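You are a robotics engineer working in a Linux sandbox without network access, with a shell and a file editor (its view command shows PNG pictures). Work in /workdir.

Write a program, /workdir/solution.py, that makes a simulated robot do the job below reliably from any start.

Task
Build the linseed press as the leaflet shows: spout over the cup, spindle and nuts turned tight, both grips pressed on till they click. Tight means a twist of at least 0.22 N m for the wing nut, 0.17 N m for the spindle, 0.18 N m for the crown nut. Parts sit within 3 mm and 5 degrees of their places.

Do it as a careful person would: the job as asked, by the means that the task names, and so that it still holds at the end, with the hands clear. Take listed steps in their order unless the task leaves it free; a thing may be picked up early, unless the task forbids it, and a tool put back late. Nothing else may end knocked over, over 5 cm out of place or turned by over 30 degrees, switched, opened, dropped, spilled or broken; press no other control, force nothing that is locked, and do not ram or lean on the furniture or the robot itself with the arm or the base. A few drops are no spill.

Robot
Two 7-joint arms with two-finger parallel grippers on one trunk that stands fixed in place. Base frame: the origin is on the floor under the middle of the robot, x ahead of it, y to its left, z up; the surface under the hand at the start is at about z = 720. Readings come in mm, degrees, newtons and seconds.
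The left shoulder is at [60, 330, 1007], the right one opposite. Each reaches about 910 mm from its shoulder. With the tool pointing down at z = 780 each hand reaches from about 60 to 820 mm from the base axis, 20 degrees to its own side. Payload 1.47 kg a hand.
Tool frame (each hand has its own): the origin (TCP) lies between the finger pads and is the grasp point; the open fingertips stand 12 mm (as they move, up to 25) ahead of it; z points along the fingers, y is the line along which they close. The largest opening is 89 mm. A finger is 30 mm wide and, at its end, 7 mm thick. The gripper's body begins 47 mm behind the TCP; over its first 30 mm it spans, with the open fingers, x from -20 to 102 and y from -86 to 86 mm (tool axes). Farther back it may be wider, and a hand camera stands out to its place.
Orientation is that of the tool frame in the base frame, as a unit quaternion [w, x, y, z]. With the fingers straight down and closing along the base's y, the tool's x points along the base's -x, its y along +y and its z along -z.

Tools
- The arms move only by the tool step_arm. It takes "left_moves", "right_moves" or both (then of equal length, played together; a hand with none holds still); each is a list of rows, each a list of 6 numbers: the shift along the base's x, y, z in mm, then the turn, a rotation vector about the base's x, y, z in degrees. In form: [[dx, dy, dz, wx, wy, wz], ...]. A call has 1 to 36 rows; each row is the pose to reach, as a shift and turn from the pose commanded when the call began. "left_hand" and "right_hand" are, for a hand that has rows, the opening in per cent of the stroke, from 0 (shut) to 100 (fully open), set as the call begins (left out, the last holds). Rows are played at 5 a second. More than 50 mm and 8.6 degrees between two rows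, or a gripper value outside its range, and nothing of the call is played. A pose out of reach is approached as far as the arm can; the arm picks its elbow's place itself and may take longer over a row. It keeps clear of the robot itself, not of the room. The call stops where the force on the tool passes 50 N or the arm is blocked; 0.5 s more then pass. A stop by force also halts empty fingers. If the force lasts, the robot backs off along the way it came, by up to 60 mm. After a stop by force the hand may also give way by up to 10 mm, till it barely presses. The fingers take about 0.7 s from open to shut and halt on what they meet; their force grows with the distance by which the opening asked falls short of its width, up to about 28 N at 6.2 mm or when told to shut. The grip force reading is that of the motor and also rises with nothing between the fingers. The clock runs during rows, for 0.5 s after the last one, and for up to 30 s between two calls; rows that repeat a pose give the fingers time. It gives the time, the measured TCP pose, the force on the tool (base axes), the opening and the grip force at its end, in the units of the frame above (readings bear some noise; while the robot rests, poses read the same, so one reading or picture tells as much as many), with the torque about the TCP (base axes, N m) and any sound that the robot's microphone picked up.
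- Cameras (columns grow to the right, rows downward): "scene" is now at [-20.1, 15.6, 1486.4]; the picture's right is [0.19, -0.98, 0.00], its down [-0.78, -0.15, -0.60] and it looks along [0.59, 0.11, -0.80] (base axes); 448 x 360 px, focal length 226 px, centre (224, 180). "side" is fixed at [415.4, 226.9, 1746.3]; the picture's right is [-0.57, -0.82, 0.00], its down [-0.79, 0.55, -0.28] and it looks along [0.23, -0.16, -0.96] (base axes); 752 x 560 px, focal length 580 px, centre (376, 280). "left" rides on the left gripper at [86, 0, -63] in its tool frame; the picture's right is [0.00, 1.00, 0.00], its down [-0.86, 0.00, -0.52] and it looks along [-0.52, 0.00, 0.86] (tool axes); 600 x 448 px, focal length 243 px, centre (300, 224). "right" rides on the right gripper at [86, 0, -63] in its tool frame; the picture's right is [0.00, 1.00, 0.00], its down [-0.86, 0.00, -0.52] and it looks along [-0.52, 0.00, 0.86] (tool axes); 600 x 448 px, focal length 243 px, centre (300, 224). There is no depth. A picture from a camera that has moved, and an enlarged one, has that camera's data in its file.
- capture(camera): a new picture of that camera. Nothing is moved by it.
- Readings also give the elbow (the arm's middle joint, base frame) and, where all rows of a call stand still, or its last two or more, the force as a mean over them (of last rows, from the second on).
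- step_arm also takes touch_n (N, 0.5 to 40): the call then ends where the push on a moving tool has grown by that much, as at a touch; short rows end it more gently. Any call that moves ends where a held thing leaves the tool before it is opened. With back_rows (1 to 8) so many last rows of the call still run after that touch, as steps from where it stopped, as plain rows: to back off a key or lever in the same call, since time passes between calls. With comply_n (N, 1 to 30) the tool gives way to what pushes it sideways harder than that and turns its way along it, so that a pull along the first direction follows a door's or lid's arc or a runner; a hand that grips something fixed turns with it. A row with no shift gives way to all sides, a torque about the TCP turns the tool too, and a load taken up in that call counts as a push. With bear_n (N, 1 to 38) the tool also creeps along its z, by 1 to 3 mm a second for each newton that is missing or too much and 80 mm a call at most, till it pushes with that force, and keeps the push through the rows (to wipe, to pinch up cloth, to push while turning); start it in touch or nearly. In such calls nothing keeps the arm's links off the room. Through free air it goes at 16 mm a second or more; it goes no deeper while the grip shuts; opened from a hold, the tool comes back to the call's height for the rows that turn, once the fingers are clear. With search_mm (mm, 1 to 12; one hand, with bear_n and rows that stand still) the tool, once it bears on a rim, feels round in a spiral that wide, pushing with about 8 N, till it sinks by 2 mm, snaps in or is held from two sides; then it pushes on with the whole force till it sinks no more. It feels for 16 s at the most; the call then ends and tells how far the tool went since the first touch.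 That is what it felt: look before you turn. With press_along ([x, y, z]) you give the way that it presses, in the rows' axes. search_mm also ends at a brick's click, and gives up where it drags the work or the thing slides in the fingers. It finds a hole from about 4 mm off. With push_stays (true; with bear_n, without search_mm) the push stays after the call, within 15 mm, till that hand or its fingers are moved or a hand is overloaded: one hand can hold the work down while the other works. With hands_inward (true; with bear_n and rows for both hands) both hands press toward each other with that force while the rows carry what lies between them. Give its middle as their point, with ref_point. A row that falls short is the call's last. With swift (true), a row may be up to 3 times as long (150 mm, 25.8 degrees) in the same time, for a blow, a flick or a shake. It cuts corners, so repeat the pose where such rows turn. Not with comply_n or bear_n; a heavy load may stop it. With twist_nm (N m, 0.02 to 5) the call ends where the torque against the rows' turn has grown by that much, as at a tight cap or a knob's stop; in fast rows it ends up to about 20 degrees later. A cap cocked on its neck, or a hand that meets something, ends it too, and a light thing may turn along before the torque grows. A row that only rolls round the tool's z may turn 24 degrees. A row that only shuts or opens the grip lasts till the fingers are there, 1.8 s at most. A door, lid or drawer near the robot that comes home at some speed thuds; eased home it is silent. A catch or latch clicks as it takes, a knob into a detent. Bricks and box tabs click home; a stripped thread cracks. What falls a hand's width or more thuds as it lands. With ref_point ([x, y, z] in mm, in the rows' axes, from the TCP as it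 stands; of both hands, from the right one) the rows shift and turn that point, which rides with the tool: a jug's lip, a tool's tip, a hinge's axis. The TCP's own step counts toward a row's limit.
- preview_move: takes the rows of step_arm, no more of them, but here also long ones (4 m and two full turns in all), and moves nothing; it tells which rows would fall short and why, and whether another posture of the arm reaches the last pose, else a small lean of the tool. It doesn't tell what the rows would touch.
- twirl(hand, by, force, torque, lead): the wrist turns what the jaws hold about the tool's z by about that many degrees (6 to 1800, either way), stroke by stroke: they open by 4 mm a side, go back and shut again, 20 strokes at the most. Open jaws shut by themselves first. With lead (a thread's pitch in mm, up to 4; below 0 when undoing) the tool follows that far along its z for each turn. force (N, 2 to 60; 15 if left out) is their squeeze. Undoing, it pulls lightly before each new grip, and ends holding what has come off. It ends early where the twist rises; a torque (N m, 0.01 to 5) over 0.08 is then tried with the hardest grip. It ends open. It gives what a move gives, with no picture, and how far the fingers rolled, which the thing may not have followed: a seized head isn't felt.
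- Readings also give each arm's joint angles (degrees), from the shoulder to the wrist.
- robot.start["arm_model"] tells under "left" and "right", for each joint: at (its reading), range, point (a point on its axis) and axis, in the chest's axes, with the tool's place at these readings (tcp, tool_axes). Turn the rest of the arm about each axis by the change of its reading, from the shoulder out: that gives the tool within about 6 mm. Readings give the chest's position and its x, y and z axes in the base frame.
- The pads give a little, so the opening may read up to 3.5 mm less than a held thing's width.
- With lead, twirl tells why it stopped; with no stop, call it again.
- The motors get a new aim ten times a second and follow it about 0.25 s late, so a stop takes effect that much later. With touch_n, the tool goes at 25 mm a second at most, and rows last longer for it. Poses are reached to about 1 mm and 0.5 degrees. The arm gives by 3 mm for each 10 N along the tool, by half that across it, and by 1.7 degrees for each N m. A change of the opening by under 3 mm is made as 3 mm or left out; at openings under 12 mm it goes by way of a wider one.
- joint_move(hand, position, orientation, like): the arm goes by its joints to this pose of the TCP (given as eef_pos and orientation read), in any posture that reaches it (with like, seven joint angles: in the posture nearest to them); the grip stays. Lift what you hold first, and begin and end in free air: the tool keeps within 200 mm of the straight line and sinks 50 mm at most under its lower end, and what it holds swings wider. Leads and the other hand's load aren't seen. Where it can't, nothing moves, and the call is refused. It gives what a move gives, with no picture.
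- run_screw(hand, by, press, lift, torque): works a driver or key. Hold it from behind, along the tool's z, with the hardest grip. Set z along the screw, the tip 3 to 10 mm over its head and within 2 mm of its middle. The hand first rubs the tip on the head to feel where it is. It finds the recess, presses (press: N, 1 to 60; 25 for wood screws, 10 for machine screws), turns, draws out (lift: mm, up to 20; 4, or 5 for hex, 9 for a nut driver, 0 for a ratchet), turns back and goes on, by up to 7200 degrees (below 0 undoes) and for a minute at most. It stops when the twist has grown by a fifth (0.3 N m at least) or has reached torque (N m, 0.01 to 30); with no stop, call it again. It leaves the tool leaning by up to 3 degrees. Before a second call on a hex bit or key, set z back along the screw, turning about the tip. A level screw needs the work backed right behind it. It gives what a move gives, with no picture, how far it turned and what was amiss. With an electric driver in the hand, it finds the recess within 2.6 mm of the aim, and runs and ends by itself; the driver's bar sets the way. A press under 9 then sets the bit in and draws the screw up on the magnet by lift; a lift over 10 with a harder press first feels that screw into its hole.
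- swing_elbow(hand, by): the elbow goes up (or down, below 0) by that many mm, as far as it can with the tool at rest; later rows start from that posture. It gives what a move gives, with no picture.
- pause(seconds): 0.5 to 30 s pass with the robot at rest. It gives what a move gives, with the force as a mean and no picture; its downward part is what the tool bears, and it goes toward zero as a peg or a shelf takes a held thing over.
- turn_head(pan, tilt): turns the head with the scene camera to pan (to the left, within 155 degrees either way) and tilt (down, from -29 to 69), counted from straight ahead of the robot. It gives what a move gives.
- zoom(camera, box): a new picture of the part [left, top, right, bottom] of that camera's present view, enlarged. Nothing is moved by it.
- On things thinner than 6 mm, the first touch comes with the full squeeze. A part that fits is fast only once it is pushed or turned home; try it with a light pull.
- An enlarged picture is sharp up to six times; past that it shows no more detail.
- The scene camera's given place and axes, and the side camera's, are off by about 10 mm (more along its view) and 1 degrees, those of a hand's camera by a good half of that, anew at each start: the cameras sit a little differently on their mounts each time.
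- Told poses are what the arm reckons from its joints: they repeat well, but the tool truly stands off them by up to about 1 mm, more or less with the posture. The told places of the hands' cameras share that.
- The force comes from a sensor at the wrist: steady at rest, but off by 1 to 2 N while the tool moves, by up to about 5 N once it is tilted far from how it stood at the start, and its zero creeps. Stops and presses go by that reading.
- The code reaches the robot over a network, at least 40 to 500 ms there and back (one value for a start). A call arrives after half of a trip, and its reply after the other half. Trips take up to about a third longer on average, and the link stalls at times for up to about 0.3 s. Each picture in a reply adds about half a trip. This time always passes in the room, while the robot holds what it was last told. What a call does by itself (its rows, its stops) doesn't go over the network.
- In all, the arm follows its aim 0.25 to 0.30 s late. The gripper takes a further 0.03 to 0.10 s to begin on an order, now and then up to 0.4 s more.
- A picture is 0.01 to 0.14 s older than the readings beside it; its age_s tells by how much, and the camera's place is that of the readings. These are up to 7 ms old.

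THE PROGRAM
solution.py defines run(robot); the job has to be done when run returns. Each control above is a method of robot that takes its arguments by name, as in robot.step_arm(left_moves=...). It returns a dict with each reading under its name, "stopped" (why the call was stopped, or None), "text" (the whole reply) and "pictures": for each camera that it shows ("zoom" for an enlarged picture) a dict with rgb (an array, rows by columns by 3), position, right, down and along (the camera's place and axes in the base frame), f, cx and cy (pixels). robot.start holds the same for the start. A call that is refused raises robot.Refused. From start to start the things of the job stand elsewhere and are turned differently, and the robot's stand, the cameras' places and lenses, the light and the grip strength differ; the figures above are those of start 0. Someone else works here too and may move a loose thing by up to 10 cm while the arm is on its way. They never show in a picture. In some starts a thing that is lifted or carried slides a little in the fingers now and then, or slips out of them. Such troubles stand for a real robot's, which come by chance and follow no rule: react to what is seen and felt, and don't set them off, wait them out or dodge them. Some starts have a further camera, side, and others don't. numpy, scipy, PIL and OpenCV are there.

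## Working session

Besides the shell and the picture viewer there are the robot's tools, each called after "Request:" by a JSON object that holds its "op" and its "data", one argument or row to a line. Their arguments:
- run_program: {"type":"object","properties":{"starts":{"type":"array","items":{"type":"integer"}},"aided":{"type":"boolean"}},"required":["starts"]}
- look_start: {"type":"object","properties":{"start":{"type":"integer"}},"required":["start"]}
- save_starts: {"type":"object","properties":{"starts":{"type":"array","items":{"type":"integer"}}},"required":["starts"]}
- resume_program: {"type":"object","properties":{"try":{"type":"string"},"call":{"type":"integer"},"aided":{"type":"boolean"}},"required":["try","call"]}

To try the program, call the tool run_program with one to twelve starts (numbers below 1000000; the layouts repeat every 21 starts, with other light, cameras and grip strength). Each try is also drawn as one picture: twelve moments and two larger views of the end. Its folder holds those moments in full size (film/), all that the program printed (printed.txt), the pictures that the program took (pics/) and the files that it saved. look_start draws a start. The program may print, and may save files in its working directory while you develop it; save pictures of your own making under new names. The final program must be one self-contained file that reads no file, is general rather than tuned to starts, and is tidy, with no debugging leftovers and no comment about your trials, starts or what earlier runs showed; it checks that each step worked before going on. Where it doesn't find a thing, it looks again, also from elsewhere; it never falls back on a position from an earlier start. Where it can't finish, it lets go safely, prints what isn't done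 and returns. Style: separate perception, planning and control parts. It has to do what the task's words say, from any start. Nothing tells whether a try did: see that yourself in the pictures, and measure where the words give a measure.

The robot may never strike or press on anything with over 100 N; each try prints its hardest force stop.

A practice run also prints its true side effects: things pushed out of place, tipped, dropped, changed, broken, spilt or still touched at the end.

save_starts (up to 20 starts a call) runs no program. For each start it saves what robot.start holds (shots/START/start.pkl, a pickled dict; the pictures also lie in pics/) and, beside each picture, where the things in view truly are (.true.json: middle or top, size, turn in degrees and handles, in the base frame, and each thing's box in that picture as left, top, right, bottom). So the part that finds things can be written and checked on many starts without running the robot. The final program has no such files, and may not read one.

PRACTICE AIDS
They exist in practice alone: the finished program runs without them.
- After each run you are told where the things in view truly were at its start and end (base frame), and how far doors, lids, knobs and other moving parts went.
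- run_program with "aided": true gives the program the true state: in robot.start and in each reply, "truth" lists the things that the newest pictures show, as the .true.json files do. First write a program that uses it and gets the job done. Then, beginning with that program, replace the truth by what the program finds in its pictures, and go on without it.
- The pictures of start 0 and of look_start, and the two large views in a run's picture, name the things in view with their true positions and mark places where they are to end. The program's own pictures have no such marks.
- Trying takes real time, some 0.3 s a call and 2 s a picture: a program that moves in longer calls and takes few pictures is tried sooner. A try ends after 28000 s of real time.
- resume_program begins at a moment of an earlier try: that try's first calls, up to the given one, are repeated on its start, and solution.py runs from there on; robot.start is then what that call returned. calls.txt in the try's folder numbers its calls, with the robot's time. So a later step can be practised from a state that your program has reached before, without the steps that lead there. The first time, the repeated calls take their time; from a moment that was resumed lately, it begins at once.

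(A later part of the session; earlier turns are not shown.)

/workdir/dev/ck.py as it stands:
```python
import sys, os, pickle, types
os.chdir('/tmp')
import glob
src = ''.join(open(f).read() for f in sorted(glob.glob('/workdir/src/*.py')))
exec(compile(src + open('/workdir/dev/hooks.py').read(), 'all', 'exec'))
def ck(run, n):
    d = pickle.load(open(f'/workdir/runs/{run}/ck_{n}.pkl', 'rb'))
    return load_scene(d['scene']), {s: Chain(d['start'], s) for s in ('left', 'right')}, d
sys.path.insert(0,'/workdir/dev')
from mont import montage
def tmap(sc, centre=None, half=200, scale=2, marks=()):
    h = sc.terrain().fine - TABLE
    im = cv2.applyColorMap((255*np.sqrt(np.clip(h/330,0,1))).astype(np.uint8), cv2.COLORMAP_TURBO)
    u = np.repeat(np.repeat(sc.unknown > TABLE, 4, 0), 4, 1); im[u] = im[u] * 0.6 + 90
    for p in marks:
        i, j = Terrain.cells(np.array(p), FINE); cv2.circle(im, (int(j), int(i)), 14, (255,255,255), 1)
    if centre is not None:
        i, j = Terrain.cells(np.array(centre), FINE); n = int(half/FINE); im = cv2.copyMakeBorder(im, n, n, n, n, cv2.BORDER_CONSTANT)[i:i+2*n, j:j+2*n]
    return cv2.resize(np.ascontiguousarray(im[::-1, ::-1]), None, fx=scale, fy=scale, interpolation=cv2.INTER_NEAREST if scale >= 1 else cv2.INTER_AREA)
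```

```bash
cd /workdir; cat src/k_hands.py
```

```text
# =============================================================================
# Control: looking, taking, carrying and setting down
# =============================================================================

def station(x, y, z=TABLE + 450):
    """The tool pose from which the camera at that point looks down on the table, clear of the fingers."""
    axes = turn(z=180) @ DOWN @ turn(y=18)
    return frame(np.array([x, y, z]) - apply(axes, CAMERA_MOUNT[:3, 3]), axes)


class Load:
    """A part between the fingers of an arm, and the plan for it."""

    def __init__(self, arm, thing, plan, in_hand):
        self.arm, self.thing, self.in_hand = arm, thing, in_hand
        self.grasp, self.target, self.opening = plan.grasp, plan.target, plan.release_opening
        self.tries = 0

    @property
    def pose(self):
        return self.arm.pose @ self.in_hand

    @property
    def blocker(self):
        return self.thing.kind.shape, self.pose

    def tool_for(self, pose, period):
        """The tool pose that gives the part this pose, with as little turning as the period allows."""
        now = self.arm.aim @ self.in_hand
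        if period:
            pose = min(alike(period, pose), key=lambda other: distance(other, now)[1])
        else:
            pose = frame(pose[:3, 3], rotation(swing(now[:3, 2], pose[:3, 2])) @ now[:3, :3])
        return pose @ inverse(self.in_hand)

    def aim_at(self, site, terrain):
        """Plans anew for the part as it is held now. Tells whether it can go to the site so."""
        self.grasp = Grasp(inverse(self.in_hand), self.grasp.width)
        (cost,), (self.target,), (self.opening,) = site.rate(self.arm.chain, [self.grasp], terrain, np.array([99.0]))
        return np.isfinite(cost)


class Hands:
    """Both arms at work on the scene. One of them works at a time."""

    def __init__(self, robot):
        self.link = Link(robot)
        self.arms = {side: Arm(self.link, side) for side in ("left", "right")}
        self.chains = {side: arm.chain for side, arm in self.arms.items()}
        self.arm = self.arms["left"]
        self.scene = Scene()
        self.load = None

    def watch(self, stopped):
        """Raises where a move has lost its load, or should have been free and was stopped."""
        load = self.load
        if load and (load.arm.width < load.grasp.width - 6 or "left the tool" in self.link.readings["text"]):
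            load.thing.pose, self.load = load.pose, None
            self.scene.lose(load.thing)
            raise Trouble(f"the {load.thing.kind.name} slipped out of the fingers")
        if stopped:
            raise Trouble(stopped)

    def router(self, arm, opening=None):
        load = apply(self.load.in_hand, self.load.thing.kind.shape.surface[::5]) if self.load else np.zeros((0, 3))
        return Router(arm.chain, self.scene.terrain(), arm.width if self.load or not opening else opening, load)

    def come_over(self, arm, goal):
        """Goes to where the way on to the goal is straight."""
        router = self.router(arm)
        ends = router.route(arm.aim, goal)
        if ends:
            (first, _), (last, angles) = ends
            if distance(arm.aim, first)[0] > 3:
                self.watch(arm.move(first))
            return self.watch(arm.swing(last, angles))
        first, last = router.top_of(arm.aim), router.top_of(goal)
        postures = router.detour(first, last)
        if postures is None:
            raise Trouble("there is no free way")
        self.watch(arm.move(first))
        for pose, angles in zip([*arm.chain.forward(postures)[0][:-1], last], postures):
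            self.watch(arm.swing(pose, angles))

    def travel(self, arm, goal, openings=()):
        """Goes to a pose. There the fingers get the first of the openings that they have ample room for, or the last."""
        terrain = self.scene.terrain()
        suited = [opening for opening in openings if hand_clear(goal[None], (opening,), terrain, 1)[0]] + list(openings[-1:])
        if suited and suited[0] < arm.width - 3:
            self.watch(arm.move(self.router(arm).top_of(arm.aim)))
            arm.open_to(suited[0])
        self.come_over(arm, goal)
        self.watch(arm.move(goal, 25, settle=2))
        if suited and suited[0] > arm.width + 3:
            arm.open_to(suited[0])

    def park(self, arm):
        rest = station(400, 480 * np.sign(arm.chain.shoulder[1]))
        if distance(arm.aim, rest)[0] > 30:
            self.come_over(arm, rest)

    def use(self, side):
        """The arm of that side, with the other one out of its way."""
        for arm in self.arms.values():
            if arm.side != side:
                self.park(arm)
        self.arm = self.arms[side]
        return self.arm

    def back_off(self):
        """Gets the working hand clear after a trouble: with its load if that comes along, else open."""
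        arm, load = self.arm, self.load
        if load:
            points = apply(load.pose, load.thing.kind.shape.surface[::10])
            stopped = arm.rise(max(HOVER - self.scene.terrain().room(points, 1.5).min(), 0), 5, touch_n=15)
            self.watch(None)
            if not stopped or norm(arm.force) < 8:
                return
            load.thing.pose, self.load = load.pose, None
            self.scene.lose(load.thing)
        arm.open_to(min(arm.width + 14, STROKE))
        arm.rise(35, 10)

    def survey(self, first=False):
        """Looks the whole table over. Gives sharp views of it."""
        sharp, whole = [], []
        for arm in self.arms.values():
            if first:
                arm.rise(max(TABLE + 360 - arm.pose[2, 3], 0))
            else:
                self.park(arm)
                arm.open_to(STROKE)
        for x in (750, 440):
            for arm in self.arms.values():
                self.watch(arm.swing_to(station(x, 240 * np.sign(arm.chain.shoulder[1]))))
                if first and x == 750:
                    arm.eye.calibrate()
                sharp.append(arm.eye.wide())
                if first:
                    whole.append(arm.eye.whole())
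        if first:
            self.scene.take_stock(sharp)
            self.scene.unknown = unknown_heights(whole, self.scene.things)
        return sharp

    def look_from(self, spot, ranges, other_than=None, subject=None):
        """Brings a camera to where it sees a spot freely, from another side than a view did. Gives that eye."""
        poses, ways = viewpoints(spot, ranges)
        cameras = poses[:, :3, 3] + poses[:, :3, :3] @ CAMERA_MOUNT[:3, 3]
        costs = 0.04 * np.degrees(np.arccos(np.clip(-ways[:, 2], -1, 1))) + 0.008 * np.linalg.norm(cameras - spot, axis=1)
        if other_than:
            costs += 0.3 * np.maximum(40 - np.degrees(np.arccos(np.clip(ways @ unit(spot - other_than.eye), -1, 1))), 0)
        options = []
        for arm in [self.load.arm] if self.load else self.arms.values():
            totals = costs + self.router(arm, STROKE).rate(poses) + 0.003 * np.linalg.norm(poses[:, :3, 3] - arm.aim[:3, 3], axis=1)
            options += [(totals[k], k, arm.side) for k in np.argsort(totals)[:40] if np.isfinite(totals[k])]
        if not options:
            raise Trouble("no camera gets a view of that spot")
        patch = spot + [(0, 0, 8), (12, 0, 8), (-12, 0, 8), (0, 12, 8), (0, -12, 8)]
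        near = [(shape, inverse(pose)) for shape, pose in self.scene.blockers(subject) if norm((pose[:3, 3] - spot)[:2]) < 200]

        def cost(option):
            hidden = [shape.hides(apply(back, patch), apply(back, cameras[option[1]])) for shape, back in near]
            return option[0] + 6 * np.any([np.zeros(len(patch)), *hidden], axis=0).mean()

        _, k, side = min(options, key=cost)
        arm = self.use(side)
        self.travel(arm, poses[k], () if self.load else (STROKE,))
        return arm.eye

    def two_views(self, spot, radius, subject=None):
        """Close views of all within the radius of a spot, from two sides."""
        views = []
        for _ in range(2):
            eye = self.look_from(spot, (170 + radius, 250 + radius), views[0] if views else None, subject)
            views.append(eye.close_up(spot[None], radius, self.scene.blockers(subject)))
        return views

    def examine(self, kind, spot, guesses=(), subject=None):
        """The part of that kind that lies in whatever way on the surface at a spot, or None."""
        views = self.two_views(spot + 8 * Z, kind.shape.radius + 25, subject)
        fit = identify(views, kind, spot, guesses)
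        return fit and Thing(kind, fit.pose, fit.score, studied=True)

    def search(self, kind, near):
        """Seeks a part: round a spot, then all over the table. Gives it, unless taking stock has found it."""
        scene, count, tried, doubtful = self.scene, self.scene.missing().get(kind, 0), [], []
        for look in (lambda: [self.look_from(np.append(near[:2], TABLE), (380, 440)).wide()], self.survey):
            views = look()
            scene.take_stock(views, except_for=kind)
            if scene.missing().get(kind, 0) < max(count, 1):
                return None
            fresh = [spot for spot in scene.hints(views, kind, near) if all(norm(spot - other) > 15 for other in tried)]
            for spot in fresh[:3]:
                tried.append(spot)
                thing = self.examine(kind, spot)
                if thing and thing.convincing:
                    return thing
                if thing and not scene.is_cluttered(thing.middle):
                    doubtful.append(thing)
        if not doubtful:
            raise Trouble(f"the {kind.name} is nowhere to be seen")
        return max(doubtful, key=lambda thing: thing.score)

    def seek(self, lost):
        """Looks for a lost part where it last rested, if it left the hand near there, and then elsewhere."""
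        points = apply(lost.rested, lost.kind.shape.surface)
        spot = np.append(apply(lost.rested, lost.kind.shape.middle)[:2], points[:, 2].min())
        if norm((lost.middle - spot)[:2]) < 40:
            thing = self.examine(lost.kind, spot, [lost.rested])
            if thing and thing.convincing:
                return thing
        return self.search(lost.kind, lost.middle)

    def find_press(self):
        """Seeks the base round where it was."""
        scene, base = self.scene, self.scene.base
        eye = self.look_from(base.pose[:3, 3] + 20 * Z, (420, 480), subject=base)
        held = [self.load.blocker] if self.load else []
        poses = [turned_about(base.pose, base.middle, angle * Z) for angle in range(-48, 49, 4)]
        fit = locate([eye.whole(held)], BASE.shape, poses, 130, (4, 4, 0.7, 0, 0, 3), keep=6)
        if fit.evidence > 10:
            scene.move_base(fit.pose)
        if not scene.look_at_press(eye, held):
            raise Trouble("the base is nowhere to be seen")

    def plan(self, thing, target):
        terrain = self.scene.terrain(thing)
        return plan_transfer(thing.kind, picking_site(thing, terrain), target, terrain, self.chains)

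    def staging_plan(self, thing, *without):
        """A way to lay a part where it is easier to take, were some other things not there."""
        terrain = self.scene.terrain(thing, *without)
        return plan_transfer(thing.kind, picking_site(thing, terrain), staging_site(thing, terrain), terrain, self.chains)

    def grip(self, arm, goal, plan, kind):
        """Comes down over a part, in the plane of the pads, and shuts the fingers on it."""
        up = unit(Z - goal[2, 1] * goal[:3, 1])
        self.watch(arm.move(moved(goal, 40 * up), 15, opening=plan.pick_opening))
        if arm.move(goal, 5, settle=1, touch_n=5) and arm.pose[2, 3] > goal[2, 3] + 1.5:
            raise Trouble(f"the fingers met something beside the {kind.name}")
        held = arm.pinch(plan.grasp.width) if kind.soft else arm.shut_on(plan.grasp.width)
        if not held:
            raise Trouble(f"the {kind.name} is not properly between the fingers")

    def take(self, thing, plan):
        """Looks at the thing from over it, grips it as planned and lifts it."""
        scene, grasp, before = self.scene, plan.grasp, thing.pose
        arm, rise = self.use(plan.side), picking_site(thing, scene.terrain(thing)).rise
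        self.travel(arm, shift(z=rise) @ plan.source @ grasp.pose, (STROKE, plan.pick_opening))
        if not scene.look_at(arm.eye, thing):
            scene.lose(thing)
            raise Trouble(f"the {thing.kind.name} is not where it was")
        if max(distance(before, thing.pose)) > 9:
            raise Trouble(f"the {thing.kind.name} has moved")
        source = thing.pose @ inverse(before) @ plan.source
        try:
            self.grip(arm, source @ grasp.pose, plan, thing.kind)
        except Trouble:
            scene.lose(thing)
            raise
        scene.loose.remove(thing)
        in_hand = inverse(arm.pose) @ source
        self.load = Load(arm, thing, plan, moved(in_hand, (inverse(grasp.pose) - in_hand)[1, 3] * Y))
        self.watch(arm.rise(rise, 10))

    def carry_over(self, pose):
        """Carries the load, low over the table as far as may be, to where it can come straight down to a pose."""
        arm, goal = self.arm, pose @ inverse(self.load.in_hand)
        foot = self.router(arm).foot(arm.aim, goal)
        if foot is not None:
            self.come_over(arm, foot)
        self.come_over(arm, goal)

    def look_in_hand(self):
        """Follows the load as it slides in the fingers."""
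        load, arm = self.load, self.arm
        view = arm.eye.close_up(apply(load.pose, load.thing.kind.shape.surface[::20]), 8, self.scene.blockers())
        fit = sight_in_hand(view, load.thing.kind, arm.pose, load.in_hand)
        if fit.sure:
            load.in_hand = inverse(arm.pose) @ fit.pose

    def let_go(self, rise):
        load, self.load = self.load, None
        self.arm.open_to(load.opening)
        self.arm.rise(rise, 15, settle=1)

    def set_down(self):
        """Sets the load on the table as planned."""
        load, arm = self.load, self.arm
        thing, pose = load.thing, load.target
        self.travel(arm, shift(z=25) @ pose @ inverse(load.in_hand))
        self.look_in_hand()
        goal = load.tool_for(pose, thing.kind.period)
        self.watch(arm.move(shift(z=10) @ goal, 10))
        arm.move(shift(z=-3) @ goal, 1.5, touch_n=3)
        self.watch(None)
        self.let_go(45)
        tips_upright = lean(pose) < 40
        thing.rest_at(frame((*pose[:2, 3], TABLE), rotation(swing(pose[:3, 2], Z)) @ pose[:3, :3]) if tips_upright else pose)
        thing.studied = False
        self.scene.add(thing)

    def put_aside(self):
        """Frees the hand of its load: onto a bare spot, or else back to where it lay."""
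        load, terrain = self.load, self.scene.terrain()
        if not load.aim_at(staging_site(load.thing, terrain), terrain):
            load.target, load.opening = load.thing.rested, load.grasp.opening(RELEASE_GAPS[-1])
        self.set_down()

    def move_aside(self, thing):
        """Lays a part where it is easier to take. Tells whether there is a way to."""
        plan = self.staging_plan(thing)
        if plan:
            self.take(thing, plan)
            self.set_down()
        return bool(plan)

    def haul(self, thing, plan):
        """Draws a thing over the table as planned. Where it ends has to be seen anew."""
        scene, arm, middle = self.scene, self.use(plan.side), thing.middle
        rise = max(40, thing.points[:, 2].max() - plan.pose[2, 3] + 35)
        self.travel(arm, shift(z=rise) @ plan.pose, (plan.opening,))
        if thing is not scene.base and not scene.look_at(arm.eye, thing):
            return
        goal = moved(plan.pose, (thing.middle - middle) * (1, 1, 0))
        arm.move(shift(z=8) @ goal, 5, touch_n=5)
        arm.move(shift(z=0 if plan.opening else -7) @ goal, 1.5, settle=1, touch_n=5)
        if arm.pose[2, 3] < goal[2, 3] + 4:
            if plan.opening:
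                arm.open_to(0)
                arm.move(moved(arm.aim, plan.way + Z), 5, settle=1)
                arm.open_to(min(arm.width + 14, plan.opening))
            else:
                arm.play(np.outer(np.clip(np.arange(-2, 23) / 22, 0, 1), [*plan.way, 0, 0, 0]), bear_n=8, press_along=[0, 0, -1])
            thing.rest_at(moved(thing.pose, (arm.pose - goal)[:3, 3] * (1, 1, 0)))
        arm.rise(rise, 10)

    def draw_near(self, thing):
        """Drags or rakes a part that no hand can lift as it lies. Tells whether there is a way to."""
        plan = drag(thing, self.scene.terrain, self.chains) or rake(thing, self.scene.terrain, self.chains)
        if plan:
            self.haul(thing, plan)
            self.scene.lose(thing)
            found = self.seek(thing)
            self.scene.lost.remove(thing)
            if found:
                self.scene.add(found)
        return bool(plan)
```

```bash
cd /workdir; cat src/l_fitter.py src/m_job.py
```

```text
# =============================================================================
# Control: fitting a part to the press
# =============================================================================

FIRMEST_PUSH = 45.0  # N


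class Fitter:
    """Puts parts in, screws or presses them home, and checks that they sit."""

    def __init__(self, hands):
        self.hands, self.scene = hands, hands.scene
        self.presses = collections.Counter()

    def read_turn(self, step):
        """Finds how the guide of this step stands turned."""
        carrier, shape = step.carrier(self.scene), step.turned
        views = self.hands.two_views(apply(carrier.pose, shape.middle), shape.radius + 8, carrier)
        rough = [fit for view in views
                 for fit in sweep(view, shape, [carrier.pose @ turn(z=angle) for angle in range(0, 180, 4)], 2.5, keep=4)]
        fit = max((refine_in_all(views, shape, fit.pose, (1, 1, 1, 0, 0, 5)) for fit in rough), key=lambda fit: fit.score)
        carrier.rest_at(frame(carrier.pose[:3, 3], fit.pose))

    def line_up(self, step):
        """Looks at the held part and its guide. Gives the pose that the part is to have."""
        hands, scene, load = self.hands, self.scene, self.hands.load
        hands.look_in_hand()
        length, angle = distance(load.in_hand, inverse(load.grasp.pose))
        if length > 5 or angle > 8:
            raise Trouble(f"the {step.kind.name} has slid in the fingers")
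        guide = step.guide_pose(scene)
        view = hands.arm.eye.close_up(apply(guide, step.guide.surface[::20]), 5,
                                      scene.blockers(step.carrier(scene)) + [load.blocker])
        turning = {BASE.shape: 1.5, RODS: 0.6, BAR.shape: 1.5}.get(step.guide, 0)
        fit = follow(view, step.guide, guide, 5, (1.5, 1.5, 0.4, 0, 0, turning))
        if fit.sure and step.guide is BASE.shape:
            scene.move_base(fit.pose)
        if fit.sure:
            return fit.pose @ step.seat
        if fit.points > 60 and fit.score < 0.45 and not load.tries:
            hands.find_press()
            raise Trouble(f"the place for the {step.kind.name} is not clearly seen")
        return guide @ step.seat

    def lower(self, step, seat):
        """Lowers the held part into its seat, feeling for the way in. Tells whether it has got there."""
        hands, arm, load = self.hands, self.hands.arm, self.hands.load
        goal = load.tool_for(seat, step.period)
        floor = step.short if step.drops else -4

        def left():
            return load.pose[2, 3] - seat[2, 3] - step.short

        def sink_to(level, stride):
            stopped = arm.move(shift(z=level) @ goal, stride, touch_n=4)
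            hands.watch(None)
            return stopped

        hands.watch(arm.move(shift(z=step.entry + 5) @ goal, 5, settle=2))
        stopped = sink_to(max(step.entry - 8, floor), 1.5)
        if not stopped and step.entry - 8 > step.short + 12:
            stopped = sink_to(step.short + 6, 5)
        if not stopped and step.entry - 8 > floor:
            stopped = sink_to(floor, 1.5)
        before = np.inf
        while stopped and 2.5 < left() < before - 20:
            before = left()
            arm.play(np.zeros((2, 6)), bear_n=6 if step.kind.soft else 8, search_mm=3, press_along=[0, 0, -1])
            hands.watch(None)
        most = np.clip(step.entry - step.short - 1.2, 3, 5)
        if not -6 < left() < most:
            hands.look_in_hand()
        return -6 < left() < most

    def centre(self, seat):
        """Nudges the cage, by the part that is held in it, towards the middle of the base. Gives the seat then."""
        arm = self.hands.arm
        way = (self.scene.base.pose - seat)[:3, 3] * (1, 1, 0)
        way *= min(1, 1.5 / max(norm(way), 0.1))
        arm.move(moved(arm.aim, way), 0.5, settle=1, touch_n=4)
        return moved(seat, way)

    def insert(self, step):
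        """Brings the load onto its guide. A part with a thread stays in the fingers if they can turn it so."""
        hands, scene, arm, load = self.hands, self.scene, self.hands.arm, self.hands.load
        hover, before = shift(z=step.entry + HOVER) @ load.target, scene.base.pose
        hands.carry_over(hover)
        if not scene.look_at_press(arm.eye, [load.blocker]):
            hands.find_press()
            raise Trouble("the base has moved")
        hands.watch(arm.move(scene.base.pose @ inverse(before) @ hover @ inverse(load.in_hand), 25, settle=2))
        seat = self.line_up(step)
        clicks, there = hands.link.clicks, self.lower(step, seat)
        clicked = step.snaps and hands.link.clicks > clicks
        if not (clicked or there):
            raise Trouble(f"the {step.kind.name} does not go into its place")
        if step.kind in (RING, PISTON) and not step.drops:
            seat = self.centre(seat)
        thing, held = load.thing, load.grasp.pose
        level = step.seat_pose(scene)[2, 3] + (0 if step.drops or clicked else step.short)
        thing.rest_at(frame((*seat[:2, 3], level), turn(z=yaw(load.pose if step.thread else seat))))
        if step.thread and lean(held) > 176 and norm(held[:2, 3]) < 1.5 and load.grasp.width == step.kind.holds[0].width:
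            hands.load = None
        else:
            hands.let_go(40)
        scene.built.append(thing)
        return clicked or not (step.thread or step.snaps)

    def reach_for(self, thing, poses, opening, costs=0.0):
        """Brings the fingers, so far open, over a part of the press and looks. Gives the best of the tool poses."""
        hands, scene, top = self.hands, self.scene, thing.kind.shape.high[2] * Z
        costs = {side: costs + 2 * (arm is not hands.arm) for side, arm in hands.arms.items()}
        found = best_reach(poses, costs, opening, scene.terrain(thing), hands.chains, ((0, 0, 35),))
        if not found:
            raise Trouble(f"no hand can get over the {thing.kind.name}")
        arm, goal = hands.use(found[0]), poses[found[1]]
        hands.travel(arm, shift(z=35) @ goal, (opening,))
        view = arm.eye.close_up(thing.points[::20], 10, scene.blockers(thing))
        fit = follow(view, thing.kind.shape, thing.pose, 6, (2, 2, 1.5, 1.5, 1.5, 5 * bool(thing.kind.period)))
        return moved(goal, apply(fit.pose, top) - apply(thing.pose, top)) if fit.sure else goal

    def new_grip(self, thread, centre):
        """Opens the fingers, turns them back round the part, and shuts them upright with the TCP at centre."""
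        hands, arm = self.hands, self.hands.arm
        arm.open_to(thread.opening)
        hands.watch(arm.roll(-thread.stroke if thread.stroke == 180 else arm.roll_left - thread.stroke))
        arm.aim = arm.pose
        hands.watch(arm.move(frame(centre, rotation(swing(arm.aim[:3, 2], -Z)) @ arm.aim[:3, :3]), settle=1))
        arm.open_to(0)

    def tighten(self, thread):
        """Turns on in small steps while the twist rises. Tells the twist that two readings bore out."""
        arm, twists = self.hands.arm, [0.0]
        while len(twists) < 22 and min(twists[-2:]) < thread.aim and (len(twists) < 8 or max(twists) > 0.14):
            self.hands.watch(arm.roll(3))
            twists.append(arm.twist)
        return sorted(twists)[-2]

    def screw(self, step):
        """Turns the part down its thread, stroke by stroke, until it is tight."""
        hands, thing, thread, hold = self.hands, self.scene.built[-1], step.thread, step.kind.holds[0]
        if not -4.5 < hands.arm.width - hold.width < 2:
            poses = fingertips_at(apply(thing.pose, (hold.span[0] + 1.5) * Z), hold.width, yaw(thing.pose) + np.array(hold.turns))
            goal = self.reach_for(thing, poses, thread.opening)
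            hands.arm.move(goal, 5, settle=1, touch_n=5)
            hands.arm.open_to(0)
        arm, travel = hands.arm, thing.pose[2, 3] - step.seat_pose(self.scene)[2, 3]
        top, turned, twist = arm.pose[2, 3], 0.0, 0.0
        while twist < 1.25 * thread.enough and turned * thread.pitch < 360 * (travel + 4):
            if not -4.5 < arm.width - hold.width < 6:
                raise Trouble(f"the {step.kind.name} is not properly between the fingers")
            stroke, before = max(arm.roll_left, 10), arm.roll_left
            sink = np.clip(arm.aim[2, 3] - top + travel, 0, thread.pitch * stroke / 360)
            stopped = arm.roll(stroke, stride=14, twist_nm=0.2, **(dict(sink=sink) if turned else dict(bear_n=3)))
            turned += max(before - arm.roll_left, 20)
            centre = np.append(arm.pose[:2, 3], top - min(turned * thread.pitch / 360, travel))
            if stopped and arm.roll_left < 70:
                self.new_grip(thread, centre)
            if stopped:
                twist = max(twist, self.tighten(thread))
            if twist < 1.25 * thread.enough and arm.roll_left < 110:
                self.new_grip(thread, centre)
        if twist < 1.1 * thread.enough:
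            raise Trouble(f"the {step.kind.name} does not come tight")
        thing.rest_at(frame(step.seat_pose(self.scene)[:3, 3], turn(z=yaw(arm.pose))))
        arm.open_to(thread.opening + 10)
        arm.rise(40, settle=1)

    def press(self, step):
        """Presses the part down its pin with the shut fingertips until it clicks."""
        hands, thing = self.hands, self.scene.built[-1]
        leans, angles = (0, 15, -15, 30), range(0, 360, 30)
        poses = fingertips_at(apply(thing.pose, thing.kind.shape.high[2] * Z), 0, angles, leans)
        goal = self.reach_for(thing, poses, 0, 0.2 * np.abs(np.repeat(leans, len(angles))))
        arm, clicks = hands.arm, hands.link.clicks
        hands.watch(arm.move(shift(z=8) @ goal, 10))
        unloaded = arm.force
        arm.move(shift(z=-8) @ goal, 1.5, touch_n=4)
        while hands.link.clicks == clicks and arm.pose[2, 3] > goal[2, 3] - 9:
            push = arm.force - unloaded
            if push[2] > FIRMEST_PUSH or arm.move(moved(arm.aim, (*0.4 * push[:2], -2.5)), settle=1):
                break
        arm.move(shift(z=35) @ goal, 10)
        arm.open_to(50)
        self.presses[step] += 1
        if hands.link.clicks == clicks and self.presses[step] < 3:
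            raise Trouble(f"the {step.kind.name} has not clicked")
        if hands.link.clicks == clicks:
            print(f"No click was heard from a {step.kind.name}.")
        thing.rest_at(step.seat_pose(self.scene))

    def check(self, step):
        """Makes sure that the part sits in its place, with a look from the hand and more looks if need be."""
        hands, scene, thing, kind = self.hands, self.scene, self.scene.built[-1], step.kind
        view = hands.arm.eye.close_up(thing.points[::20], 10, scene.blockers(thing))
        turns = range(-30, 31, 10) if step.thread and kind.period else (0,)
        fit = follow(view, kind.shape, thing.pose, 5, (2, 2, 2, 1.5, 1.5, 4 * bool(kind.period)), turns)
        height = step.height_of(fit.pose, scene)
        if fit.sure and height is not None and abs(height - 1.5) < 4:
            return
        guesses = [thing.pose, fit.pose, shift(z=step.short or 4) @ thing.pose]
        seen = hands.examine(kind, thing.pose[:3, 3], guesses, subject=thing)
        height = seen and step.height_of(seen.pose, scene)
        if not ((fit.score > 0.35 and not seen) or (height is not None and abs(height - 1.5) < 4)):
            raise Trouble(f"the {kind.name} does not sit in its place")


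# =============================================================================
# Control: the job
# =============================================================================

ATTEMPTS = 9  # for each step


class Job:
    """Goes through the leaflet step by step, and looks and tries again after any trouble."""

    def __init__(self, robot):
        self.hands = Hands(robot)
        self.scene = self.hands.scene
        self.fitter = Fitter(self.hands)
        self.shifts_left = collections.Counter({kind: 4 for kind in KINDS})
        self.done = 0

    def persist(self, action, *arguments):
        for attempt in range(ATTEMPTS):
            try:
                if attempt:
                    self.hands.back_off()
                return action(*arguments)
            except Trouble:
                if attempt == ATTEMPTS - 1:
                    raise

    def find_lost(self, step):
        """Seeks what has slipped or is gone. The part for this step may be on its guide."""
        hands, scene = self.hands, self.scene
        while scene.lost and not hands.load:
            lost, seat, thing = scene.lost[0], step.seat_pose(scene), None
            kind = lost.kind
            if kind is step.kind and norm((lost.middle - seat[:3, 3])[:2]) < 25:
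                guesses = [shift(z=height) @ seat @ turn(z=angle) for height in {0, step.short / 2, step.short}
                           for angle in range(0, kind.period if step.thread and kind.period else 1, 15)]
                thing = hands.examine(kind, seat[:3, 3], guesses)
            thing = thing or hands.seek(lost)
            scene.lost.pop(0)
            height = thing and step.height_of(thing.pose, scene)
            if kind is step.kind and height is not None and -4 < height < (0 if step.drops else step.short) + 5.5:
                thing.rest_at(frame(seat[:3, 3] + max(height - 1, 0) * Z * bool(step.thread or step.snaps),
                                    turn(z=yaw(thing.pose if step.thread else seat))))
                scene.built.append(thing)
            elif thing:
                scene.add(thing)

    def free(self, things):
        """Does something to make one of these parts easier to take. Tells whether there was anything to do."""
        hands, scene = self.hands, self.scene
        if any(hands.move_aside(thing) for thing in things):
            return True
        for thing in things:
            others = sorted((other for other in scene.loose if other is not thing and other.kind.holds),
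                            key=lambda other: norm(other.middle - thing.middle) - other.kind.shape.radius)
            if hands.staging_plan(thing, *others):
                needless = []
                for other in reversed(others[:6]):
                    rest = [some for some in others if some is not other and some not in needless]
                    needless += [other] * bool(hands.staging_plan(thing, *rest))
                if any(hands.move_aside(other) for other in others[:6] if other not in needless):
                    return True
        return any(hands.draw_near(thing) for thing in things)

    def fetch(self, step):
        """Gets a part for this step into a hand, with a grasp that suits its seat."""
        hands, scene = self.hands, self.scene
        for turn_number in range(5):
            things = [thing for thing in scene.loose if thing.kind is step.kind]
            if not things and not scene.lost:
                scene.lost.append(Thing(step.kind, scene.base.pose @ shift(0, 100)))
            if scene.lost:
                raise Trouble(f"the {step.kind.name} has to be sought")
            plans = [(hands.plan(thing, step.site(scene)), thing) for thing in things]
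            plan, thing = min(((plan, thing) for plan, thing in plans if plan), key=lambda entry: entry[0].cost, default=(None, None))
            easy = plan and (turn_number or plan.cost < 23 + 0.05 * lean(thing.pose))
            if easy or (plan and not hands.move_aside(thing)):
                return hands.take(thing, plan)
            if not plan and not self.free(things):
                break
        raise Trouble(f"there is no way to take the {step.kind.name}")

    def attempt(self, step):
        hands, scene, fitter = self.hands, self.scene, self.fitter
        load, home = hands.load, False
        if load:
            load.tries += 1
            if load.thing.kind is not step.kind or load.tries > 2 or not load.aim_at(step.site(scene), scene.terrain()):
                hands.put_aside()
        self.find_lost(step)
        if len(scene.built) == self.done:
            if not hands.load:
                self.make_room()
                if step.turned:
                    fitter.read_turn(step)
                self.fetch(step)
            home = fitter.insert(step)
        try:
            if step.thread:
                fitter.screw(step)
            elif step.snaps and not home:
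                fitter.press(step)
            fitter.check(step)
        except Trouble:
            scene.lose(scene.built[-1])
            raise

    def do(self, step):
        self.persist(self.attempt, step)
        self.done += 1

    def prepare(self):
        self.hands.survey(first=True)
        if not self.scene.base:
            raise Trouble("the base is nowhere to be seen")

    def draw_base_near(self):
        """Draws the base a little nearer if a rod stands out of reach, past no loose part."""
        hands, scene = self.hands, self.scene
        if hands.load:
            hands.put_aside()
        self.find_lost(STEPS[0])
        plan = base_haul(scene, hands.chains)
        if plan:
            swept = Terrain(scene.unknown, [scene.base.points + share * plan.way for share in (0.5, 1)])
            for thing in [thing for thing in scene.loose if swept.room(thing.points[::10] + 14 * Z, 12).min() < 0]:
                if thing.kind.holds:
                    hands.move_aside(thing)
            hands.haul(scene.base, plan)
            hands.find_press()

    def make_room(self):
        """Moves the parts that the press would hem in, as far as they can be got at by now."""
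        things = hemmed_in(self.scene, self.hands.chains, [kind for kind in KINDS if self.shifts_left[kind] > 0])
        self.shifts_left = collections.Counter({thing.kind: self.shifts_left[thing.kind] for thing in things})
        for thing in things:
            self.shifts_left[thing.kind] -= self.hands.move_aside(thing) or self.hands.draw_near(thing)

    def clear_off(self):
        """Lets go safely of anything held and takes both hands away."""
        hands = self.hands
        if hands.load:
            hands.put_aside()
        hands.park(hands.arm)
        for arm in hands.arms.values():
            hands.park(arm)

    def run(self):
        try:
            if not self.scene.base:
                self.persist(self.prepare)
            if not self.done:
                self.persist(self.draw_base_near)
            for step in STEPS[self.done:]:
                self.do(step)
            print("The press is built.")
        except Trouble as trouble:
            print(f"Stopped because {trouble}. Not fitted:", ", ".join(step.kind.name for step in STEPS[self.done:]))
            with contextlib.suppress(Trouble):
                self.hands.back_off()
        try:
            self.persist(self.clear_off)
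        except Trouble as trouble:
            print(f"The hands could not be taken away because {trouble}.")


def run(robot):
    Job(robot).run()
```

```bash
cd /workdir; cat dev/hooks.py dev/run.py; cat dev/tumble.py; cat dev/ed.py; cat lg; ls dev
```

```text
# ---------------- development hooks (not part of the final program) ----------------
import pickle, time, os, json, traceback, sys
np.set_printoptions(precision=2, suppress=True, linewidth=220)
_log = open("log.txt", "w", buffering=1)
CALLS = [0]
def LOG(*a):
    print(f"[{CALLS[0]}]", *a, file=_log)
class Spy:
    def __init__(s, robot, start=None):
        s._r = robot; s.start = start or robot.start; s.Refused = robot.Refused; s.truth = None; s.side = 'left'
    def __getattr__(s, name):
        f = getattr(s._r, name)
        def g(**k):
            CALLS[0] += 1
            try: r = f(**k)
            except s.Refused as e:
                CALLS[0] -= 1; LOG(name, 'REFUSED', e); raise
            if r.get('truth'): s.truth = r['truth']
            if 't' in r and name not in ('zoom', 'capture'):
                h = k.get('hand') or ('left' if 'left_moves' in k else 'right' if 'right_moves' in k else s.side); s.side = h
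                kk = {a: b for a, b in k.items() if not a.endswith('_moves') and a not in ('orientation', 'like', 'hand')}
                rows = k.get(h + '_moves')
                extra = [l for l in r['text'].split('\n') if not re.match(r'(t:|left_|right_|chest|head pan|truth|stopped|(left|right) joints allow)', l)]
                LOG(f"{r['t']:.1f}", name, h[0], f"{len(rows)}x{np.array(rows[-1])}" if rows else '', {a: (np.round(b, 1).tolist() if not isinstance(b, (str, bool)) else b) for a, b in kk.items()} or '',
                    '->', r[h + '_eef_pos'], 'F', r[h + '_contact_force'], *(('M', r[h + '_moment']) if norm(r[h + '_moment']) > .15 else ()), 'w', r[h + '_gripper_width'], *(('gf', r[h + '_gripper_force']) if h + '_hand' in k else ()),
                    np.round(r[h + '_joint angles']).astype(int).tolist() if name == 'joint_move' or r['stopped'] else '', 'STOP ' + r['stopped'].replace('the commanded pose is now the measured one', '').replace('the force on the tool changed by as much as was asked', 'touch').replace('stopped ', '') if r['stopped'] else '', ' | '.join(extra)[:400])
            return r
        return g
def DRAW(view, items, label='', gamma=.7):
    im = np.ascontiguousarray((255 * (view.rgb[..., ::-1] / 255.) ** gamma).astype(np.uint8))
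    for shape, pose in items:
        o = Outline(view, shape, pose)
        if not len(o): continue
        for p, s in zip(o.pixels, o.agreement()):
            cv2.circle(im, tuple(np.round(p * 8).astype(int)), 7, (0, 255, 0) if s > .5 else (0, 0, 255), -1, cv2.LINE_AA, 3)
    cv2.putText(im, f"{CALLS[0]} {label}", (5, 18), 0, .55, (0, 255, 255), 2)
    os.makedirs('dbg', exist_ok=True)
    cv2.imwrite(f"dbg/{CALLS[0]:04d}_{label.split(':')[0].replace(' ', '_')}.jpg", im, [cv2.IMWRITE_JPEG_QUALITY, 88])
KIND = {k.name: k for k in KINDS}
def dump_scene(sc):
    return dict(base=sc.base.pose if sc.base else None, built=[(t.kind.name, t.pose) for t in sc.built], loose=[(t.kind.name, t.pose, t.score) for t in sc.loose], unknown=sc.unknown, lost2=[(t.kind.name, t.pose, t.rested) for t in sc.lost])
def load_scene(d):
    sc = Scene(); sc.base = Thing(BASE, d['base']); sc.built = [Thing(KIND[n], p) for n, p in d['built']]
    sc.loose = [Thing(KIND[n], p, s) for n, p, s in d['loose']]; sc.unknown = d['unknown']
    for n, p, r in d.get('lost2', []):
        t = Thing(KIND[n], r); sc.lost.append(t)
        if not np.allclose(p, r): t.pose = p
    return sc

def _wrap_fit(name):
    f = globals()[name]
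    def g(views, shape, pose, *a, **k):
        DEPTH[0] += 1
        try: fit = f(views, shape, pose, *a, **k)
        finally: DEPTH[0] -= 1
        caller = sys._getframe(1).f_code.co_name
        if not DEPTH[0] and caller not in ('sight', 'score_in', 'calibrate'):
            vs = views if isinstance(views, list) else [views]
            sh = shape.shape if isinstance(shape, Kind) else shape
            nm = next((k_.name for k_ in KINDS if k_.shape is sh), 'guide')
            if name == 'identify':
                LOG('  FIT identify', nm, 'spot', pose, *((f'{fit.score:.2f} n={fit.points}', 'mid', apply(fit.pose, sh.middle), 'lean %.0f' % lean(fit.pose)) if fit else ('NONE',)))
                for i, v in enumerate(vs): DRAW(v, [(sh, fit.pose)] if fit else [], f'identify{i} {nm}: {fit and round(fit.score, 2)}')
                return fit
            p0 = pose @ a[0] if name == 'sight_in_hand' else (pose[0] if isinstance(pose, list) else pose)
            d = apply(fit.pose, sh.middle) - apply(p0, sh.middle); w = rotation_vector(fit.pose @ inverse(p0))
            LOG('  FIT', caller, nm, f'{fit.score:.2f} n={fit.points}', 'at', fit.pose[:3, 3].round(1), 'd', d.round(1), 'w', w.round(1), *(('yaw %.1f' % yaw(fit.pose),) if name == 'refine_in_all' else ()))
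            if name != 'refine_in_all': DRAW(vs[0], [(sh, fit.pose)], f'{caller} {nm}: {fit.score:.2f}')
        return fit
    globals()[name] = g
DEPTH = [0]
for _n in ('refine', 'locate', 'sight_in_hand', 'follow', 'identify', 'refine_in_all'): _wrap_fit(_n)
_plan = plan_transfer
def plan_transfer(kind, *a, **k):
    t = time.process_time(); p = _plan(kind, *a, **k)
    LOG('PLAN', kind.name, f'{time.process_time()-t:.1f}s', p and (p.side, round(float(p.cost), 1), 'lean', round(180 - lean(p.source @ p.grasp.pose)), round(180 - lean(p.target @ p.grasp.pose)), 'tcp', p.grasp.pose[:3, 3].round().tolist(), 'w', p.grasp.width, 'from', p.source[:3, 3].round().tolist(), 'to', p.target[:3, 3].round().tolist(), round(lean(p.target)), float(p.pick_opening), float(p.release_opening)))
    return p
def _log_result(cls, name, fmt):
    f = getattr(cls, name)
    def g(self, *a, **k):
        r = f(self, *a, **k); LOG('  ' + name.upper(), fmt(self, r, *a)); return r
    setattr(cls, name, g)
_log_result(Fitter, 'lower', lambda s, r, step, seat: f'{r} {s.hands.load.pose[2, 3] - seat[2, 3]:.1f} (short {step.short})')
_log_result(Fitter, 'tighten', lambda s, r, t: f'{r:.2f}')
_log_result(Scene, 'hints', lambda s, r, *a: [p.round().tolist() for p in r[:5]])
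_log_result(Scene, 'take_stock', lambda s, r, *a: {k.name: n for k, n in s.missing().items()})
_log_result(Eye, 'calibrate', lambda s, r: f'{r:.2f}')
_T = Trouble.__init__
TROUBLES = []
def _ti(self, *a):
    LOG('TROUBLE', *a); 'found no way' in str(a[0]) or TROUBLES.append(f'{CALLS[0]}:' + ' '.join(str(a[0]).replace('the ', '').split()[:4])); _T(self, *a)
Trouble.__init__ = _ti
_do = Job.do
class Enough(BaseException): pass
def checkpoint(job):
    h = job.hands; l = h.load
    pickle.dump(dict(scene=dump_scene(job.scene), mounts={s: a_.eye.mount for s, a_ in h.arms.items()}, aims={s: a_.aim for s, a_ in h.arms.items()}, start=ORIG[0], calls=CALLS[0], done=job.done, arm=h.arm.side,
                     load=l and (l.thing.kind.name, l.thing.rested, l.in_hand, l.grasp.pose, l.grasp.width, l.target, l.opening, l.tries)), open(f'ck_{CALLS[0]}.pkl', 'wb'))
def _do2(self, step, *a, **k):
    JOB[0] = self; checkpoint(self)
    LOG('=========== STEP', self.done, step.kind.name, 'cpu %.0f' % time.process_time(), 'wall %.0f' % (time.time() - T0))
    if self.done >= CFG.get('until', 99): raise Enough()
    return _do(self, step, *a, **k)
Job.do = _do2
_back = Hands.back_off
def _back2(self):
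    if JOB[0]: checkpoint(JOB[0])
    if len(TROUBLES) > CFG.get('troubles', 12): raise Enough()
    return _back(self)
Hands.back_off = _back2
CFG = json.load(open('/workdir/dev/cfg.json')); ORIG = [None]; JOB = [None]; T0 = time.time()
def run(robot):
    ck = pickle.load(open('/workdir/runs/' + CFG['resume'], 'rb')) if CFG.get('resume') else None
    ORIG[0] = ck['start'] if ck else dict(robot.start)
    spy = Spy(robot, ORIG[0]); job = JOB[0] = Job(spy); h = job.hands
    try:
        if ck:
            CALLS[0] = ck['calls']; job.scene.__dict__.update(load_scene(ck['scene']).__dict__)
            job.done = ck.get('done', len(job.scene.built)); h.arm = h.arms[ck.get('arm', 'right')]
            for s, a in h.arms.items(): a.eye.mount = ck['mounts'][s]
            CALLS[0] += 1; h.link.readings = robot.pause(seconds=0.5)
            for s, a in h.arms.items(): a.aim = ck['aims'][s] if 'aims' in ck else a.pose
            if ck.get('load'):
                n, p, ih, gp, gw, tg, op, tr = ck['load']
                h.load = Load(h.arm, Thing(KIND[n], p), Transfer(0, h.arm.side, Grasp(gp, gw), p, 0, tg, op), ih); h.load.tries = tr
            if CFG.get('back'): h.back_off()
        if CFG.get('script'): exec(open('/workdir/dev/' + CFG['script']).read(), dict(globals(), job=job, hands=h, scene=job.scene, robot=spy))
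        else: job.run()
    except Enough: pass
    except Exception:
        LOG(traceback.format_exc()); print(traceback.format_exc()[-150:])
    checkpoint(job)
    print('done', job.done, 'calls', CALLS[0], 'cpu %.0f' % time.process_time(), 'wall %.0f' % (time.time() - T0), TROUBLES)
"""usage: tumble.py kinds... : each part in each rest, with the press built up to its step"""
exec(open('/workdir/dev/sim.py').read())
ATTEMPTS = 2
def one(k, rest, spin, angle, xy=(560, -210), n=3):
    step = STEPS[k]
    def edit(sc):
        sc.loose = [t for t in sc.loose if t.kind is RACK]
        for s in STEPS[:k]: sc.built.append(Thing(s.kind, s.seat_pose(sc)))
        sc.loose.append(Thing(step.kind, step.kind.resting(*xy, angle, rest, spin), .9, True))
    job = make(n, edit); job.done = k; t = time.process_time()
    try: job.do(step); r = 'ok'
    except Trouble as e: r = 'FAIL'
    return f"{r}{sum(x.startswith('move_aside') for x in NOTES)}" + 'd' * sum(x.startswith('draw_near') for x in NOTES)
if sys.argv[0].endswith('tumble.py'):
  for k in map(int, sys.argv[1].split(',')):
    kind = STEPS[k].kind
    for rest in kind.rests:
        t = time.process_time()
        _print(k, kind.name, rest, [one(k, rest, 0, a, (500, 130)) for a in ((0, 75, 190, 265) if rest % 180 or kind.period else (0,))], f'{time.process_time()-t:.0f}s', flush=True)
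import os
os.chdir('/workdir')
def sub(f, a, b, n=1):
    import glob
    f = glob.glob(f'src/{f}*.py')[0] if '/' not in f else f
    s = open(f).read(); assert s.count(a) >= 1, (f, a); assert n != 1 or s.count(a) == 1, ('many', f, a)
    open(f, 'w').write(s.replace(a, b))
def between(f, a, b, new):
    import glob
    f = glob.glob(f'src/{f}*.py')[0] if '/' not in f else f
    s = open(f).read(); i = s.index(a); j = s.index(b, i + 1) if b else len(s)
    open(f, 'w').write(s[:i] + new + s[j:])
#!/bin/bash
# usage: lg RUNDIR [from call] [to call] [grep -E filter]; N= lines, W= width
awk -v a=${2:-0} -v b=${3:-99999} '{n=$1; gsub(/[\[\]]/,"",n); if ($1 ~ /^\[[0-9]+\]/) {on=(n+0>=a && n+0<=b)}; if (on) print}' /workdir/runs/$1/log.txt | sed -E "s/\[ +/[/g; s/ +\]/]/g; s/  +/ /g; s/, / /g; s/step_arm/s/; s/joint_move/J/; s/ -?0\. -?0\. -?0\.\]/]/; s/ q *$//; s/ q \| *$//; s/'//g; s/STOP in row [0-9]+ \([a-z]+ hand\):/STOP/; s/; the commanded pose now lies on the row.s line as far along as the tool got//; s/(left|right)_hand/hand/" | grep -v '^ *~~\|^ *\^^' | grep -E "${4:-.}" | cut -c1-${W:-190} | head -${N:-60}
c4.py
cb.pkl
cfg.json
ck.py
dv.py
e4.py
e5.py
ed.py
f1.py
f3.py
fing.pkl
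fing2.pkl
g0.py
hooks.py
lv.py
mon.sh
mont.py
pm.py
pp.py
r1.py
run.py
sim.py
simall
sv.py
tumble.py
w1.py
w2.py
w3.py
x.py
xl.py
```

```bash
cd /workdir; cat dev/sim.py; cat dev/simall; cp -r src /tmp/src_035
```

```text
"""Planning-only simulation: perfect perception and tracking. usage: sim.py layout[,layout...] [verbose]"""
exec(open('/workdir/dev/ck.py').read())
import time
VERB = [False]
def say(*a):
    if VERB[0]: print('   ', *a)
class Fake:
    class Refused(Exception): pass
    def __init__(s, start):
        s.start = start; s.r = dict(start); s.ch = {k: Chain(start, k) for k in ('left', 'right')}; s.aim = {}; s.job = None; s.held = None; s.notes = []
    def put(s, side, pose):
        a, c = s.ch[side].solve([pose])
        s.aim[side] = pose
        s.r[side + '_eef_pos'] = pose[:3, 3]; s.r[side + '_orientation'] = np.roll(Rotation.from_matrix(pose[:3, :3]).as_quat(), 1); s.r[side + '_joint angles'] = a[0]
        tool = s.ch[side].forward(a)[0][0]
        if distance(tool, pose)[0] > 3: s.notes.append(f'unreach{s.job.done}:{pose[:3,3].round().tolist()}')
        s.r['stopped'] = None; s.r['text'] = ''
        return dict(s.r)
    def step_arm(s, **k):
        side = 'left' if 'left_moves' in k else 'right'; row = np.array(k[side + '_moves'][-1]); a = s.aim[side]
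        if side + '_hand' in k: s.r[side + '_gripper_width'] = k[side + '_hand'] * STROKE / 100
        return s.put(side, frame(a[:3, 3] + row[:3], rotation(row[3:]) @ a[:3, :3]))
    def joint_move(s, hand, position, orientation, like):
        return s.put(hand, frame(position, Rotation.from_quat(np.roll(orientation, -1)).as_matrix()))
def _shut(self, width): self.open_to(width - 1); return True
Arm.shut_on = Arm.pinch = _shut
Scene.look_at = lambda *a: True
Scene.look_at_press = lambda *a: True
Hands.look_in_hand = lambda *a: None
Eye.close_up = lambda self, *a, **k: types.SimpleNamespace(eye=(self.arm.pose @ self.mount)[:3, 3])
def follow(view, shape, pose, *a, **k): return Fit(pose, .9, 500)
def _rt(self, step):
    c = step.carrier(self.scene); self.hands.two_views(apply(c.pose, step.turned.middle), step.turned.radius + 8, c); c.rest_at(c.pose @ turn(z=RNG.uniform(0, 180)))
Fitter.read_turn = _rt
def _lower(self, step, seat):
    h = self.hands; h.arm.move(shift(z=step.short) @ h.load.tool_for(seat, step.period)); return True
Fitter.lower = _lower
_screw = Fitter.screw
def _tight(self, thread): return .5
Fitter.tighten = _tight
_roll = Arm.roll
def roll(self, angle, sink=0., **k):
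    _roll(self, angle, sink); return 'twist' if 'twist_nm' in k and 'bear_n' not in k else None
Arm.roll = roll
_ng = Fitter.new_grip
def ng(self, thread, centre):
    _ng(self, thread, centre); self.hands.arm.open_to(self.scene.built[-1].kind.holds[0].width)
Fitter.new_grip = ng
_open = Arm.open_to
def open_to(self, opening):
    if opening == 0 and sys._getframe(1).f_code.co_name == 'screw': opening = self.link.robot.job.scene.built[-1].kind.holds[0].width
    return _open(self, opening)
Arm.open_to = open_to
_press = Fitter.press
def press(self, step): self.presses[step] = 5; _press(self, step)
Fitter.press = press
def _examine(self, kind, spot, guesses=(), subject=None):
    self.two_views(spot + 8 * Z, kind.shape.radius + 25, subject)
    return Thing(kind, guesses[0], .9, True)
Hands.examine = _examine
Hands.find_press = lambda self: None
_plan0 = plan_transfer
def plan_transfer(kind, *a, **k):
    t = time.process_time(); p = _plan0(kind, *a, **k)
    say('PLAN', kind.name, f'{time.process_time()-t:.1f}s', p and (p.side, round(float(p.cost), 1), 'lean', round(180 - lean(p.source @ p.grasp.pose)), round(180 - lean(p.target @ p.grasp.pose)), 'tcp', p.grasp.pose[:3, 3].round().tolist(), 'w', p.grasp.width, 'from', p.source[:3, 3].round().tolist(), 'to', p.target[:3, 3].round().tolist(), round(lean(p.target))))
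    return p
_T0 = Trouble.__init__
def _t(self, *a): say('TROUBLE', *a, sys._getframe(2).f_code.co_name, sys._getframe(3).f_code.co_name); NOTES.append(f'T{JOB[0].done}:' + a[0][:30]); _T0(self, *a)
Trouble.__init__ = _t
def note(cls, name):
    f = getattr(cls, name)
    def g(self, thing, *a, **k):
        r = f(self, thing, *a, **k); (r or r is None) and NOTES.append(f'{name}{JOB[0].done}:{thing.kind.name}'); return r
    setattr(cls, name, g)
for _n in ('move_aside', 'draw_near'):
    if hasattr(Hands, _n): note(Hands, _n)
_haul = Hands.haul
def haul(self, thing, plan):
    NOTES.append(f'{"grip" if plan.opening else "rake"} {plan.side} lean {180-lean(plan.pose):.0f} at {(plan.pose[:3, 3]-thing.middle).round().tolist()} way {plan.way.round().tolist()}'); _haul(self, thing, plan)
    if plan.opening > 60 and thing.kind is not BASE:
        along = bearing(thing.pose[:3, 0 if thing.kind.period else 2]); thing.rest_at(turned_about(thing.pose, thing.middle, wrap(bearing(plan.pose[:3, 1]) + 90 - along, 180) * Z))
Hands.haul = haul
_det = Router.detour
def detour(self, start, goal):
    t = time.process_time(); r = _det(self, start, goal); NOTES.append(f'detour{JOB[0].done}:{None if r is None else len(r)}/{time.process_time()-t:.1f}s')
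    say('DETOUR', start[:3, 3].round(), goal[:3, 3].round(), None if r is None else self.chain.forward(r)[0][:, :3, 3].round().tolist()); return r
Router.detour = detour
NOTES = []; JOB = [None]; RNG = np.random.default_rng(0)
_print = print
def scene_of(n):
    return ck(f'{"027" if n < 12 else "028"}_start{n}', 46)
def make(n, edit=None):
    sc, _, d = scene_of(n)
    sc.unknown[:21] = TABLE
    for t in sc.loose:
        if t.kind is RING: sc.unknown[tuple(slice(c - 4, c + 5) for c in Terrain.cells(t.middle, COARSE))] = TABLE
        t.rest_at(moved(t.pose, (TABLE + 12 * (t.kind is PILLAR) - t.points[:, 2].min()) * Z))
    if edit: edit(sc)
    rb = Fake(d['start']); job = rb.job = JOB[0] = Job(rb); job.scene.__dict__.update(sc.__dict__); NOTES.clear(); rb.notes = NOTES
    for side, arm in job.hands.arms.items():
        job.hands.link.readings = rb.put(side, d['aims'][side]); arm.aim = d['aims'][side]
    return job
def simulate(n, edit=None, steps=None):
    job = make(n, edit); t = time.process_time()
    if job.scene.missing(): NOTES.append('MISSING ' + str({k.name: c for k, c in job.scene.missing().items()}))
    global ATTEMPTS; ATTEMPTS = 3
    job.draw_base_near()
    for step in STEPS[:steps]:
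        say('STEP', job.done, step.kind.name)
        try: job.do(step)
        except Trouble as e:
            NOTES.append(f'FAIL{job.done}:{step.kind.name}'); sc = job.scene; job.hands.load = None; sc.lost.clear()
            if len(sc.built) == job.done:
                things = [t_ for t_ in sc.loose if t_.kind is step.kind]
                if things: NOTES.append(str(things[0].middle[:2].round().tolist())); sc.loose.remove(things[0])
                sc.built.append(Thing(step.kind, step.seat_pose(sc)))
            job.done += 1
            for side, arm in job.hands.arms.items():
                job.hands.link.readings = job.hands.link.robot.put(side, station(400, 480 * np.sign(arm.chain.shoulder[1]))); arm.aim = arm.pose
    print(n, f'{time.process_time()-t:.0f}s', [x for i, x in enumerate(NOTES) if x not in NOTES[:i]], flush=True)
    return job
def print(*a, **k):
    if not str(a[0]).startswith('No click'): _print(*a, **k)
if __name__ == '__main__' and sys.argv[0].endswith('sim.py'):
    VERB[0] = len(sys.argv) > 2
    for n in sys.argv[1].split(','): simulate(int(n))
#!/bin/bash
export OMP_NUM_THREADS=1 OPENBLAS_NUM_THREADS=1; cd /workdir
(timeout 570 python3 dev/sim.py $1 > /tmp/s1.txt 2>&1 &  timeout 570 python3 dev/sim.py $2 > /tmp/s2.txt 2>&1; wait); cut -c1-800 /tmp/s1.txt /tmp/s2.txt | sed "s/'//g" | tail -50
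```

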